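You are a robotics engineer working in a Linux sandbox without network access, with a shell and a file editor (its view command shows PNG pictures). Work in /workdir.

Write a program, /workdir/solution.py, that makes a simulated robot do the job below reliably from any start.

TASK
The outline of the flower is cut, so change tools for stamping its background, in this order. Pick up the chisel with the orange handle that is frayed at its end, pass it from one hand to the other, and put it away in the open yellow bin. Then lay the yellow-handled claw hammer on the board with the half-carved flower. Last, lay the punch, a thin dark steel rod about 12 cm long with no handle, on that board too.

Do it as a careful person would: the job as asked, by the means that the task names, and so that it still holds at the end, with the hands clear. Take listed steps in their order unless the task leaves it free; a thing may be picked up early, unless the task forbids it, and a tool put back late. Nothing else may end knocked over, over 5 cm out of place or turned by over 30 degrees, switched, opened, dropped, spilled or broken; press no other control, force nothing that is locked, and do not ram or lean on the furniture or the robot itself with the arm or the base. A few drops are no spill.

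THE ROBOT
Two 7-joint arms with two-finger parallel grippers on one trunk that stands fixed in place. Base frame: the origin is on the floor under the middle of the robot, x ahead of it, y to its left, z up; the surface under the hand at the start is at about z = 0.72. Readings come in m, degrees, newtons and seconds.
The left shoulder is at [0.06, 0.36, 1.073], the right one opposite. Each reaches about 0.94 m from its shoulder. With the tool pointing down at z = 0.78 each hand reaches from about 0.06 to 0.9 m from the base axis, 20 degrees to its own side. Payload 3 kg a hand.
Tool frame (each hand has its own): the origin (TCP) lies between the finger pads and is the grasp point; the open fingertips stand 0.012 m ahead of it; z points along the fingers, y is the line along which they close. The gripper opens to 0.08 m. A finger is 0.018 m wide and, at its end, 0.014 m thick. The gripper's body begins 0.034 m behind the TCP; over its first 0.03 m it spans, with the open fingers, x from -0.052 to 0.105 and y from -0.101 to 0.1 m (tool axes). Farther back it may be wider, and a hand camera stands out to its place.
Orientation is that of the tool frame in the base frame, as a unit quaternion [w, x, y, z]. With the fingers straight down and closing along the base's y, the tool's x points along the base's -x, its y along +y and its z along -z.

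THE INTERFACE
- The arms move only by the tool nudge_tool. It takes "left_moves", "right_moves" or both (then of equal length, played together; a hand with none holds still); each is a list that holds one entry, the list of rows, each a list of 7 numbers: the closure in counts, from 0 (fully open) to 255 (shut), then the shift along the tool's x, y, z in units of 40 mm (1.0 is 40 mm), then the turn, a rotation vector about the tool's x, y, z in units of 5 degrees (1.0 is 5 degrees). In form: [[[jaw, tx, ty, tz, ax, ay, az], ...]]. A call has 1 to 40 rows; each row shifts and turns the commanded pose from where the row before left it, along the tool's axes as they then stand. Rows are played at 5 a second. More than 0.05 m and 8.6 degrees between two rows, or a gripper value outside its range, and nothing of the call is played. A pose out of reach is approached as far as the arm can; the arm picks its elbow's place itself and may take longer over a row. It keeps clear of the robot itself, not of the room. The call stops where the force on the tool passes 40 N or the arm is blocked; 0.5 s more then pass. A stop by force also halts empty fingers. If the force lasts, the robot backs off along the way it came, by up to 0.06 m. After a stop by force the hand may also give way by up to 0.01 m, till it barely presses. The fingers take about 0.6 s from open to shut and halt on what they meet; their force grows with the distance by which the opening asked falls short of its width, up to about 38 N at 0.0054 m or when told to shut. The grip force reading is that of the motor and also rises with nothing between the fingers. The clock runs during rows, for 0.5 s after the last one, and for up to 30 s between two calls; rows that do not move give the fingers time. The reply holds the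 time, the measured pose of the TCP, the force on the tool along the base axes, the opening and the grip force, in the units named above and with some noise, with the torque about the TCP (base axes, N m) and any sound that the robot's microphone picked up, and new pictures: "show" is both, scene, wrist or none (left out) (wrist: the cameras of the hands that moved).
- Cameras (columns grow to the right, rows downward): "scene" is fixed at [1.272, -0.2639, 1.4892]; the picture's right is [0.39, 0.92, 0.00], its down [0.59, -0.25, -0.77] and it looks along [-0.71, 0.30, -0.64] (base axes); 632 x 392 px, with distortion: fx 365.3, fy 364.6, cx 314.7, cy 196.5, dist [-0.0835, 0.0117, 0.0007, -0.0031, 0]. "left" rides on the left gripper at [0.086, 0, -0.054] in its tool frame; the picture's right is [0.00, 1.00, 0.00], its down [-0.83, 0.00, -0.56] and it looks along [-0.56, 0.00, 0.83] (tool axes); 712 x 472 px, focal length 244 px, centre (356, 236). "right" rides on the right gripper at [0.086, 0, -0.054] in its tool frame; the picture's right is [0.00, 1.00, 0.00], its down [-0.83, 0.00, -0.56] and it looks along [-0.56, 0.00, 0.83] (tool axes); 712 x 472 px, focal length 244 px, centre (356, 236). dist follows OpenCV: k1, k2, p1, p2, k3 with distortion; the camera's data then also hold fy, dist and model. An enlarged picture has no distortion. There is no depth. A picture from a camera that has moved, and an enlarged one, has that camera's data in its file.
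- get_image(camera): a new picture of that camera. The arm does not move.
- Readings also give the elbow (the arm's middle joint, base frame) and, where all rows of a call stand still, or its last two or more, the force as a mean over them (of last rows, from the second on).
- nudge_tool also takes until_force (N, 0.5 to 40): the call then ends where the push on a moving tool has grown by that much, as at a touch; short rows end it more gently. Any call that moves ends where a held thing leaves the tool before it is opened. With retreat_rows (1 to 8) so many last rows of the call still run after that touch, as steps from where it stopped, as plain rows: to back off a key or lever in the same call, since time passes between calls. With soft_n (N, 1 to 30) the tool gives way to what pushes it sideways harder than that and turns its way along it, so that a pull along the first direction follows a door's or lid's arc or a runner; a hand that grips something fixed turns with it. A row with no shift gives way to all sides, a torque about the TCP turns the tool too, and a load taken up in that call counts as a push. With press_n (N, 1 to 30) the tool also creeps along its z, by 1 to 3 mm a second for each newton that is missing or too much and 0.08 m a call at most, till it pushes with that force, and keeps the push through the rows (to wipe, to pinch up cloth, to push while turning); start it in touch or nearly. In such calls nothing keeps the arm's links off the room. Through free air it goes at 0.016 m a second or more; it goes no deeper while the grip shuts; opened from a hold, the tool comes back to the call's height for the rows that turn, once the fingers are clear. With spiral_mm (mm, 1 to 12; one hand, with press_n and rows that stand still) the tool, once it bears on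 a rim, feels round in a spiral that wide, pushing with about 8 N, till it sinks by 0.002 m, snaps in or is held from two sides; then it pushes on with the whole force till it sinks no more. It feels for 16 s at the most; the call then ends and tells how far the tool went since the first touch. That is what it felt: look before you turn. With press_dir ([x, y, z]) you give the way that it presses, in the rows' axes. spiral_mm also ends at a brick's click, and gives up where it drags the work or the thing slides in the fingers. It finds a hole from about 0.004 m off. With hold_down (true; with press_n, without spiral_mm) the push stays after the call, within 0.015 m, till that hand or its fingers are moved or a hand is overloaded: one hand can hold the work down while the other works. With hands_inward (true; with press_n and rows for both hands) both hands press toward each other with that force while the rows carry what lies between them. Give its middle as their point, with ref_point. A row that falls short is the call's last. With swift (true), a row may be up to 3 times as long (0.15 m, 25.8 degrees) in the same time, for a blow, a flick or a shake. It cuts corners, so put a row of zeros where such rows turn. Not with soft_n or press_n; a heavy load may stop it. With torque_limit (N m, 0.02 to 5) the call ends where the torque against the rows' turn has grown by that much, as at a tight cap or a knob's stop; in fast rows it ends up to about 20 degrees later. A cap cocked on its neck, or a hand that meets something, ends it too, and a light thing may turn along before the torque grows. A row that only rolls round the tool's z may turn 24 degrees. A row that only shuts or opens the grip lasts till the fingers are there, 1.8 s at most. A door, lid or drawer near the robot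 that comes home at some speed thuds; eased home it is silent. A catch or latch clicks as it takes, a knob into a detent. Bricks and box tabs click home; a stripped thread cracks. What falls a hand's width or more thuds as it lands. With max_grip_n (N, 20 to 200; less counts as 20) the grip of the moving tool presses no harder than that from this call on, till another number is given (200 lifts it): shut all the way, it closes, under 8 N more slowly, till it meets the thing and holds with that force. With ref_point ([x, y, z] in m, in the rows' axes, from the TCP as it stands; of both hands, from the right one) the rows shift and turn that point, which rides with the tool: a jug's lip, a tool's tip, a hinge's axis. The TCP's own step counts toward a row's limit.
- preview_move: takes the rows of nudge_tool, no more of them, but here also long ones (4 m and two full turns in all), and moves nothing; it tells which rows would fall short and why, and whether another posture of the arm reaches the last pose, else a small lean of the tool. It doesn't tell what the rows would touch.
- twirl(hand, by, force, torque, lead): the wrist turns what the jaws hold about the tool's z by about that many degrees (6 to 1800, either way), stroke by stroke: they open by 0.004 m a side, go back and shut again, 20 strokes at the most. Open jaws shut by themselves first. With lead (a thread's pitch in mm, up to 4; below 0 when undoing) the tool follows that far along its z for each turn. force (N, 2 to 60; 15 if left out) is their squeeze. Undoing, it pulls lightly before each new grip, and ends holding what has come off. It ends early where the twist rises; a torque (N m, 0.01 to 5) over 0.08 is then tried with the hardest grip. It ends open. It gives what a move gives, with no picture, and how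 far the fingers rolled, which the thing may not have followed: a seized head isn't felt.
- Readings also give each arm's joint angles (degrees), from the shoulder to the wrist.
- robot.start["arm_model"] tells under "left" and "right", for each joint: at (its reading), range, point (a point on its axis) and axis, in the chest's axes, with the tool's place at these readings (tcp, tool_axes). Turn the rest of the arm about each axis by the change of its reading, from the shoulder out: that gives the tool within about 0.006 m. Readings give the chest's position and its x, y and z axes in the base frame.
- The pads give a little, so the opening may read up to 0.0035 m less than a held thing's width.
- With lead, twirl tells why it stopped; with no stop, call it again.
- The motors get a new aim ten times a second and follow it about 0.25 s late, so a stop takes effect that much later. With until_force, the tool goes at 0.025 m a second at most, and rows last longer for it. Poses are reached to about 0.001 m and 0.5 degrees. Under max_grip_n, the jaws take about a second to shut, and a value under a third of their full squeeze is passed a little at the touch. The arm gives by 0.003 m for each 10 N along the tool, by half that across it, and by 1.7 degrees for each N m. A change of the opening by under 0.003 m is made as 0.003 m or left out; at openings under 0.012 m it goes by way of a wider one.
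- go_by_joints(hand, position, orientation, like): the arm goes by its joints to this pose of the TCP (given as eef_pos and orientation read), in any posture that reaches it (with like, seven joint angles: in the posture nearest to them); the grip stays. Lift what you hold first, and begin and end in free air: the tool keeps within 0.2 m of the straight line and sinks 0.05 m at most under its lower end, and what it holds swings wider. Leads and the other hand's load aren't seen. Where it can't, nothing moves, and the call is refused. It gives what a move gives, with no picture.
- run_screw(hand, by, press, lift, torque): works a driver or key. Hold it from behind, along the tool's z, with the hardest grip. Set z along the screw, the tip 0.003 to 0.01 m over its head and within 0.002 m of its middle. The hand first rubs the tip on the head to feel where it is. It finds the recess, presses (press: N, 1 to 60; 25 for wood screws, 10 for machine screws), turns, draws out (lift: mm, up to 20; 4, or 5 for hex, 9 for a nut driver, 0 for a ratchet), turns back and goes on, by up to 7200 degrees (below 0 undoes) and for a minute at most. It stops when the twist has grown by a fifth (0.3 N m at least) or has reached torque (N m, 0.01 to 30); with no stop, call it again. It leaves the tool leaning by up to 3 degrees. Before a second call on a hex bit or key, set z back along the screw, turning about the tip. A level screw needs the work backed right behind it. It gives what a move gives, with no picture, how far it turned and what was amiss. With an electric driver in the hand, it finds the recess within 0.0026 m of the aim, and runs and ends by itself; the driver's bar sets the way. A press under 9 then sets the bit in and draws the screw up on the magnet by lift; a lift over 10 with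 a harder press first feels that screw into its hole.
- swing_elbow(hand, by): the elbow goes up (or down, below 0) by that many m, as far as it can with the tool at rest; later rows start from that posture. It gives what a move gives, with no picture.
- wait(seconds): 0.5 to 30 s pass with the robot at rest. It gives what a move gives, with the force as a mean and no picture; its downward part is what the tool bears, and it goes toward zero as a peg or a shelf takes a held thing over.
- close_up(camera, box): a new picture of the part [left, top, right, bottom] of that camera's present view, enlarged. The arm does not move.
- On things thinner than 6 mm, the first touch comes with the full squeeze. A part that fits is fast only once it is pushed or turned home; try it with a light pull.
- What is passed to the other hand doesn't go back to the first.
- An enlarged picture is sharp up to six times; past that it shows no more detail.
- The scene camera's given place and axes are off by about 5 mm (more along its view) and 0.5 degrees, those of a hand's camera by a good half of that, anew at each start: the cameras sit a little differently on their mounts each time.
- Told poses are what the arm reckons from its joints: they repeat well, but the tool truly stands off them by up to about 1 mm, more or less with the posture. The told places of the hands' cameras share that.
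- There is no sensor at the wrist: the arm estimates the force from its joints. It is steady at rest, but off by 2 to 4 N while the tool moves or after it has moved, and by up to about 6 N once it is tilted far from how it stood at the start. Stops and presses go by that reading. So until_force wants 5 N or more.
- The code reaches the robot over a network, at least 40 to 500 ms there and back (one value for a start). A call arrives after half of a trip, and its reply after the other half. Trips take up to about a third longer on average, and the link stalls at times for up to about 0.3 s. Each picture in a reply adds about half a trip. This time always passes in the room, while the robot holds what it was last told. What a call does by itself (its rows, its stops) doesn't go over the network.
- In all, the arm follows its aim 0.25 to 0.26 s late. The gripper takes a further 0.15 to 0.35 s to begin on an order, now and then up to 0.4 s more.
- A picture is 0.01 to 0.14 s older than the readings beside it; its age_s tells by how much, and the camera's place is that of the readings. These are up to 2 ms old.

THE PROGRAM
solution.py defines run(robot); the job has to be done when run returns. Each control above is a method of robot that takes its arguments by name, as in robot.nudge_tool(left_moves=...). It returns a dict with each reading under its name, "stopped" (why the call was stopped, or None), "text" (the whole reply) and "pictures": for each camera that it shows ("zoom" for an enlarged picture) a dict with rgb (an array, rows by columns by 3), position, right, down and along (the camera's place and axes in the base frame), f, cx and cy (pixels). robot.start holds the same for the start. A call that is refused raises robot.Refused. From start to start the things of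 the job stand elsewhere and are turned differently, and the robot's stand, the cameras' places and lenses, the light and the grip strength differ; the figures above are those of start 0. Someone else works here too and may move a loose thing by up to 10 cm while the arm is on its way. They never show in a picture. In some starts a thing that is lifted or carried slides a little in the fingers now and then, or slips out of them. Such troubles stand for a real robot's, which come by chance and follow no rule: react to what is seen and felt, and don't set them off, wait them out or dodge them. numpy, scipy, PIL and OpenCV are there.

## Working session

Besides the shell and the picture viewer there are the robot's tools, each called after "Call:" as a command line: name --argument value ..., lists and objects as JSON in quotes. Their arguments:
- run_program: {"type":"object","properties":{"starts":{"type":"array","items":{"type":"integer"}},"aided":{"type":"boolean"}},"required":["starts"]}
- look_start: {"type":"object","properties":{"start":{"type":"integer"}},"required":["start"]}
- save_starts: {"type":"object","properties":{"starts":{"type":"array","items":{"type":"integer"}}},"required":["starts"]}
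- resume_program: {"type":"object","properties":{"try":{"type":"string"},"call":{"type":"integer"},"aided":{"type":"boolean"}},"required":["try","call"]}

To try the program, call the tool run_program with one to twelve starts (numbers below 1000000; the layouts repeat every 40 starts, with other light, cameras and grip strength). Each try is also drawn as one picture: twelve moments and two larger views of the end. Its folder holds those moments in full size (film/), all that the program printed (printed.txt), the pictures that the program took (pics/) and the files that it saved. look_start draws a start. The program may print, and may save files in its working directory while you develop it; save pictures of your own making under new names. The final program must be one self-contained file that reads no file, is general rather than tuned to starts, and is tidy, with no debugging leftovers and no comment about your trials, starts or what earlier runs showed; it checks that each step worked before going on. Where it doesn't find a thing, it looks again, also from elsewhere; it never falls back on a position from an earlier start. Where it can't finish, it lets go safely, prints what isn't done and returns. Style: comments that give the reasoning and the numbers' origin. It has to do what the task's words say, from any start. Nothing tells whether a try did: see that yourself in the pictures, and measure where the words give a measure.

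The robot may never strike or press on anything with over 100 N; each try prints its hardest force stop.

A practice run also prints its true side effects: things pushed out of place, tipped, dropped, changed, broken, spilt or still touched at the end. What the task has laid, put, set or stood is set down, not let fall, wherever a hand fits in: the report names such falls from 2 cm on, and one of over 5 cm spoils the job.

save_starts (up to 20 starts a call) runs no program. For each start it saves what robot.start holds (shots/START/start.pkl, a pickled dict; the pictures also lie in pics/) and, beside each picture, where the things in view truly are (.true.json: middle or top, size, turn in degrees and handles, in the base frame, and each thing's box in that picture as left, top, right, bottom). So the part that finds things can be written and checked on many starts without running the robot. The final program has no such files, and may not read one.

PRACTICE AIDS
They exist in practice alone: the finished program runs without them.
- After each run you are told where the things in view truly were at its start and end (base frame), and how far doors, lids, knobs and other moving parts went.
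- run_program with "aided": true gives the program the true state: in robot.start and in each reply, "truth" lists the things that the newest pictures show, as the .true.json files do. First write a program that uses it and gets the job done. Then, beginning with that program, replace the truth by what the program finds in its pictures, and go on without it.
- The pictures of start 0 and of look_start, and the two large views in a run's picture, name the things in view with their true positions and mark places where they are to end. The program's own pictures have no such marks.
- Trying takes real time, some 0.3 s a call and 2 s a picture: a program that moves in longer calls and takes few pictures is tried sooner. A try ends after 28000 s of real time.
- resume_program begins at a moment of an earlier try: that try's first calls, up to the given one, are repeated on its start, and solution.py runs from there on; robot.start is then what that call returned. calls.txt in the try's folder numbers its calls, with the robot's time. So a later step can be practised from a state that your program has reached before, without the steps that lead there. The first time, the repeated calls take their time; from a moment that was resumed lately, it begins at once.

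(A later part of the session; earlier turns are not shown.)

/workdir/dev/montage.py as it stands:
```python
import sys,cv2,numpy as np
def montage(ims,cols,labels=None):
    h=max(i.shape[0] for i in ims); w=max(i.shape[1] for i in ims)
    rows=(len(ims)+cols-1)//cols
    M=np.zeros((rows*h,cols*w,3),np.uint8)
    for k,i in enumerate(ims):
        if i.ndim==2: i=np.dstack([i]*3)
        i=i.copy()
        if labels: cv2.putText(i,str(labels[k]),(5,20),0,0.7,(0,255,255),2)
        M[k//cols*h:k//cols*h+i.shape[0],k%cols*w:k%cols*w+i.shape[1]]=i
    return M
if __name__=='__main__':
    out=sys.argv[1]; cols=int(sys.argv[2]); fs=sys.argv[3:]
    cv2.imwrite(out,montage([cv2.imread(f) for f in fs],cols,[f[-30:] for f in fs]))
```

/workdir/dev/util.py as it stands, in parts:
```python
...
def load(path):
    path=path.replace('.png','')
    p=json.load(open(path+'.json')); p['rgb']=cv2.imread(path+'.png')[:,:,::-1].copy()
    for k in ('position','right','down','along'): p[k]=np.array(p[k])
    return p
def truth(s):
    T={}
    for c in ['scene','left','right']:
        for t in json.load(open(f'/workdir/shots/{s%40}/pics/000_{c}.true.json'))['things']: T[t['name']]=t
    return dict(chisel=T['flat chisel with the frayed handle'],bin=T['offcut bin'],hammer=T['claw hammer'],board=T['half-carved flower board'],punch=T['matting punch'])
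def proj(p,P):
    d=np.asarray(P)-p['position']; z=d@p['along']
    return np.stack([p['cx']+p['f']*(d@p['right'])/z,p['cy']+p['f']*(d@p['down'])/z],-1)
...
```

View /workdir/tmp/a.png

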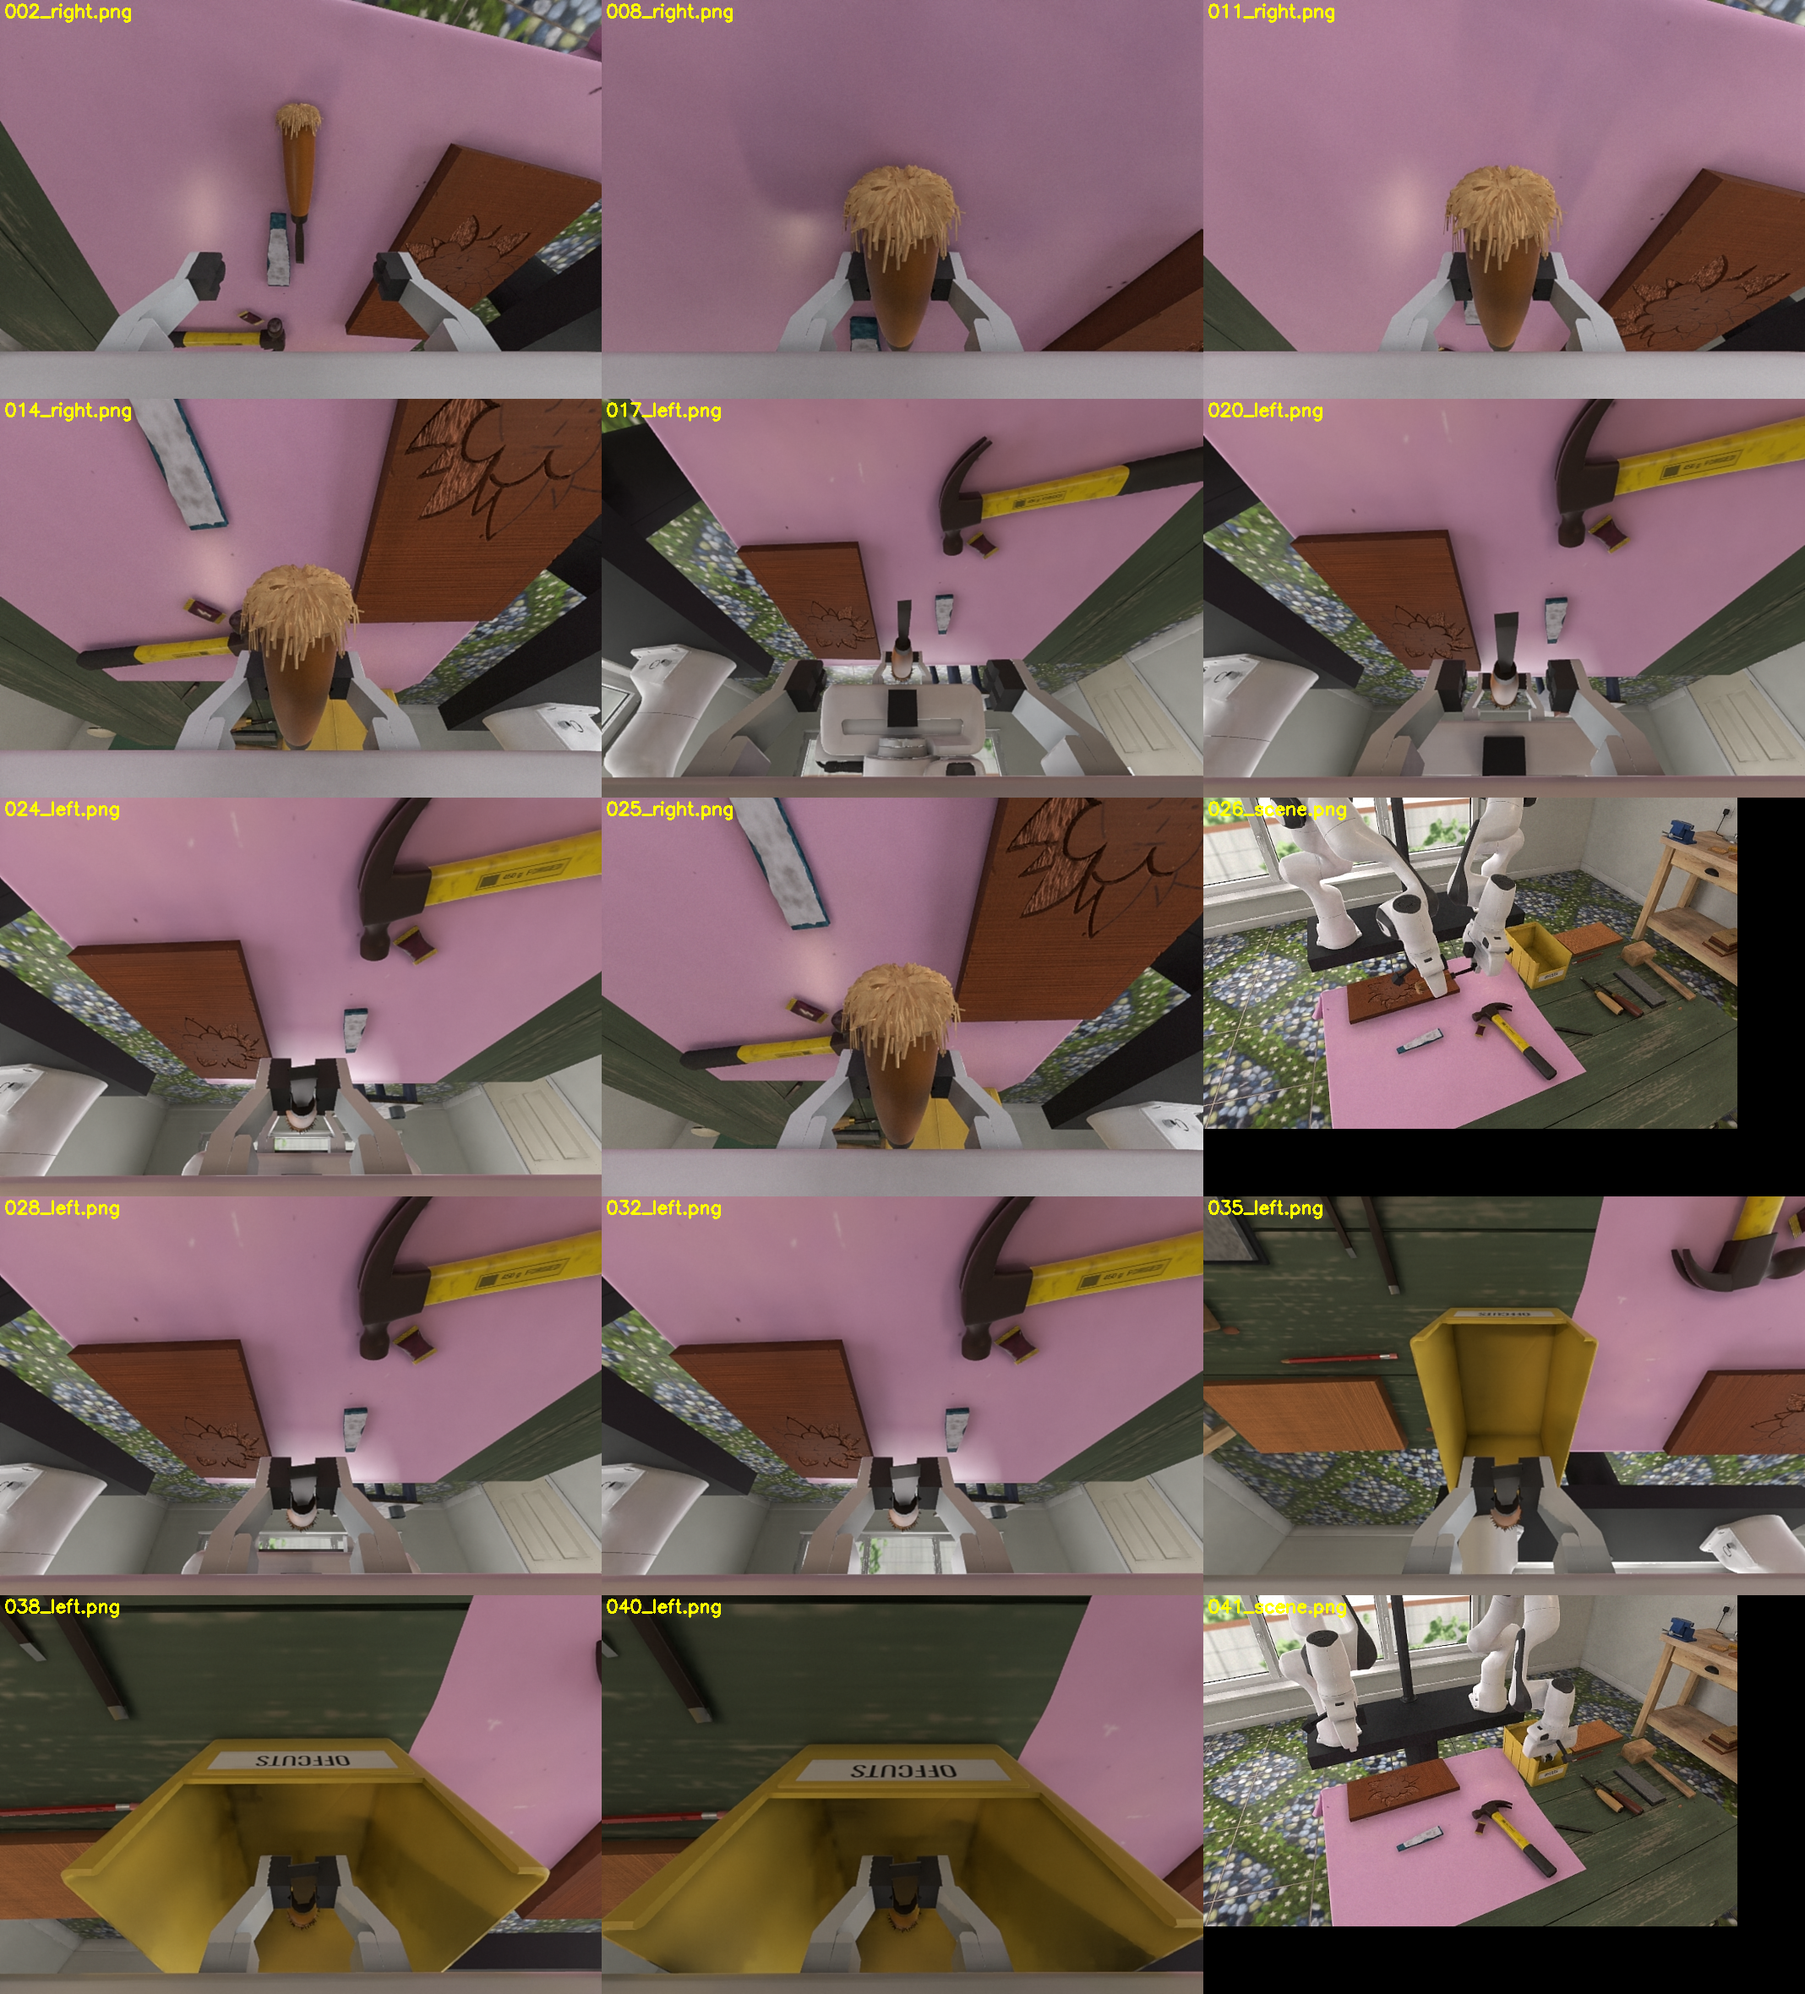

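```bash
cd /workdir; cat > tmp/t.py <<'E'
import sys,glob,time; sys.path.insert(0,'dev')
from util import *
def back(p,u,v,z):
    d=p['along']+p['right']*(u-p['cx'])/p['f']+p['down']*(v-p['cy'])/p['f']
    return p['position']+d*(z-p['position'][2])/d[2]
p=load('runs/004_start0/pics/013_zoom')
for n,u,v,z in [('rim back',345,742,.845),('rim back',661,742,.845),('lip',358,775,.835),('floor',400,821,.724),('floor',606,821,.724),('floor f',401,1153,.724),('floor f',604,1153,.724),('front top',396,1192,.785),('front top in',410,1184,.785),('tip',355,1232,.845),('tip',655,1232,.845),('tip in',372,1232,.845)]:
    print(n,(back(p,u/1.4,(v-661)/1.4,z)-[.51,.32,0]).round(4))
# colours
rows={}
for s in range(40):
    T=truth(s)
    for cam in ('left','right'):
        p=load(f'shots/{s}/pics/000_{cam}')
        def at(t,u,v,z,off=0):
            y=np.radians(T[t]['yaw']+off); c=T[t]['centre']
            return [c[0]+u*np.cos(y)-v*np.sin(y),c[1]+u*np.sin(y)+v*np.cos(y),z]
        pts={'handle':at('chisel',-.04,0,.74),'ferrule':at('chisel',.011,0,.735),'blade':at('chisel',.06,0,.731),'pink':at('chisel',-.04,-.08,.72),'neck':at('hammer',.02,-.004,.74,-90),'head':at('hammer',-.13,0,.74,-90),'grip':at('hammer',.1,-.004,.74,-90),
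          'board':at('board',.15,0,.738),'board2':at('board',-.15,0,.738),'binwall':at('bin',.074,0,.83),'binfloor':at('bin',0,0,.725),'punch':at('punch',0,0,.727),'green':at('hammer',.1,.3,.72,-90),'blank':at('hammer',-.228,.62,.738,-90),'gouge':at('hammer',.08,.36,.735,-90)}
        for n,P in pts.items():
            u,v=proj(p,P)
            if 5<u<707 and 5<v<290 and not (n in('punch','green','binwall','binfloor','blank','gouge') and cam=='right'):
                c=np.median(p['rgb'][int(v)-1:int(v)+2,int(u)-1:int(u)+2].reshape(-1,3),0)
                rows.setdefault(n,[]).append(c)
for n,c in rows.items():
    c=np.array(c,float); L=np.log(c+8)
    f=np.column_stack([c.mean(1),L[:,0]-L[:,1],L[:,1]-L[:,2]])
    print('%-9s'%n,len(c),np.median(c,0),*['%s'%np.percentile(f[:,k],[3,20,50,80,97]).round(2) for k in range(3)])
E
python3 tmp/t.py; python3 dev/montage.py tmp/a.png 3 shots/{3,9,10,21,26,33}/pics/000_right.png runs/005_start0/pics/0{44,49,55}*.png 2>/dev/null || ls runs/005_start0/pics/*.png
```

```text
rim back [-0.1177 -0.0717  0.845 ]
rim back [-0.1178  0.0751  0.845 ]
lip [-0.1059 -0.0681  0.835 ]
floor [-0.112  -0.0658  0.724 ]
floor [-0.112   0.0702  0.724 ]
floor f [ 0.111 -0.068  0.724]
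floor f [0.1113 0.0713 0.724 ]
front top [ 0.117  -0.0612  0.785 ]
front top in [ 0.1122 -0.053   0.785 ]
tip [ 0.116  -0.0713  0.845 ]
tip [0.1164 0.0764 0.845 ]
tip in [ 0.1161 -0.0629  0.845 ]
ferrule   74 [43. 35. 30.] [22.46 27.   36.33 44.   72.1 ] [0.12 0.17 0.23 0.28 0.38] [-0.07  0.04  0.1   0.13  0.2 ]
blade     79 [53. 42. 38.] [ 29.68  38.53  44.67  51.27 113.55] [0.09 0.18 0.23 0.26 0.29] [-0.14 -0.02  0.08  0.12  0.18]
pink      75 [187. 137. 159.] [124.57 150.33 162.   171.67 191.27] [0.24 0.28 0.3  0.32 0.35] [-0.19 -0.16 -0.15 -0.13 -0.11]
neck      66 [198.  161.5  34. ] [105.2  119.   132.17 145.33 164.08] [0.15 0.18 0.2  0.22 0.24] [0.84 1.05 1.36 1.69 1.78]
head      79 [59. 45. 39.] [36.23 41.53 47.67 59.07 71.66] [0.19 0.23 0.25 0.29 0.32] [0.05 0.09 0.12 0.15 0.18]
grip      44 [52. 45. 40.] [37.1  41.87 45.67 51.07 60.54] [0.05 0.08 0.12 0.14 0.17] [0.03 0.06 0.09 0.12 0.14]
binwall   36 [187.5 149.5  58. ] [ 70.28 112.33 131.67 154.67 174.8 ] [0.16 0.18 0.2  0.24 0.27] [0.12 0.74 0.91 0.98 1.16]
binfloor  36 [143. 107.  36.] [ 72.43  80.    95.83 107.33 112.93] [0.24 0.27 0.29 0.31 0.34] [0.87 0.9  0.94 1.   1.04]
punch     35 [64. 58. 50.] [ 21.94  47.87  58.67  69.07 131.27] [-0.02  0.07  0.1   0.15  0.18] [0.09 0.11 0.14 0.2  0.87]
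green     34 [73. 79. 58.] [57.65 64.13 70.5  75.07 82.13] [-0.1  -0.05 -0.04  0.02  0.15] [0.2  0.23 0.26 0.27 0.66]
gouge     38 [167.5 128.5  80. ] [103.52 113.   126.17 134.4  143.97] [0.2  0.24 0.27 0.29 0.31] [0.39 0.41 0.44 0.46 0.48]
handle    71 [144.  84.  42.] [ 67.    77.67  90.33 103.67 118.27] [0.41 0.48 0.51 0.55 0.57] [0.38 0.45 0.64 0.71 0.74]
board     55 [116.  61.  38.] [53.89 66.   71.67 79.73 86.79] [0.51 0.56 0.59 0.61 0.63] [0.29 0.38 0.41 0.44 0.45]
board2    64 [122.   66.   39.5] [56.04 66.87 76.17 82.67 93.4 ] [0.51 0.56 0.59 0.63 0.65] [0.28 0.37 0.43 0.47 0.5 ]
blank     31 [153.  93.  53.] [ 85.9   91.    99.   106.33 120.87] [0.42 0.44 0.46 0.48 0.51] [0.45 0.49 0.51 0.52 0.55]
runs/005_start0/pics/000_left.png
runs/005_start0/pics/000_right.png
runs/005_start0/pics/000_scene.png
runs/005_start0/pics/002_right.png
runs/005_start0/pics/008_right.png
runs/005_start0/pics/011_right.png
runs/005_start0/pics/014_right.png
runs/005_start0/pics/017_left.png
runs/005_start0/pics/020_left.png
runs/005_start0/pics/024_left.png
runs/005_start0/pics/025_right.png
runs/005_start0/pics/026_scene.png
runs/005_start0/pics/028_left.png
runs/005_start0/pics/032_left.png
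runs/005_start0/pics/035_left.png
runs/005_start0/pics/038_left.png
runs/005_start0/pics/040_left.png
runs/005_start0/pics/041_scene.png
runs/005_start0/pics/044_left.png
runs/005_start0/pics/048_right.png
runs/005_start0/pics/057_right.png
runs/005_start0/pics/061_right.png
runs/005_start0/pics/063_right.png
runs/005_start0/pics/067_right.png
```

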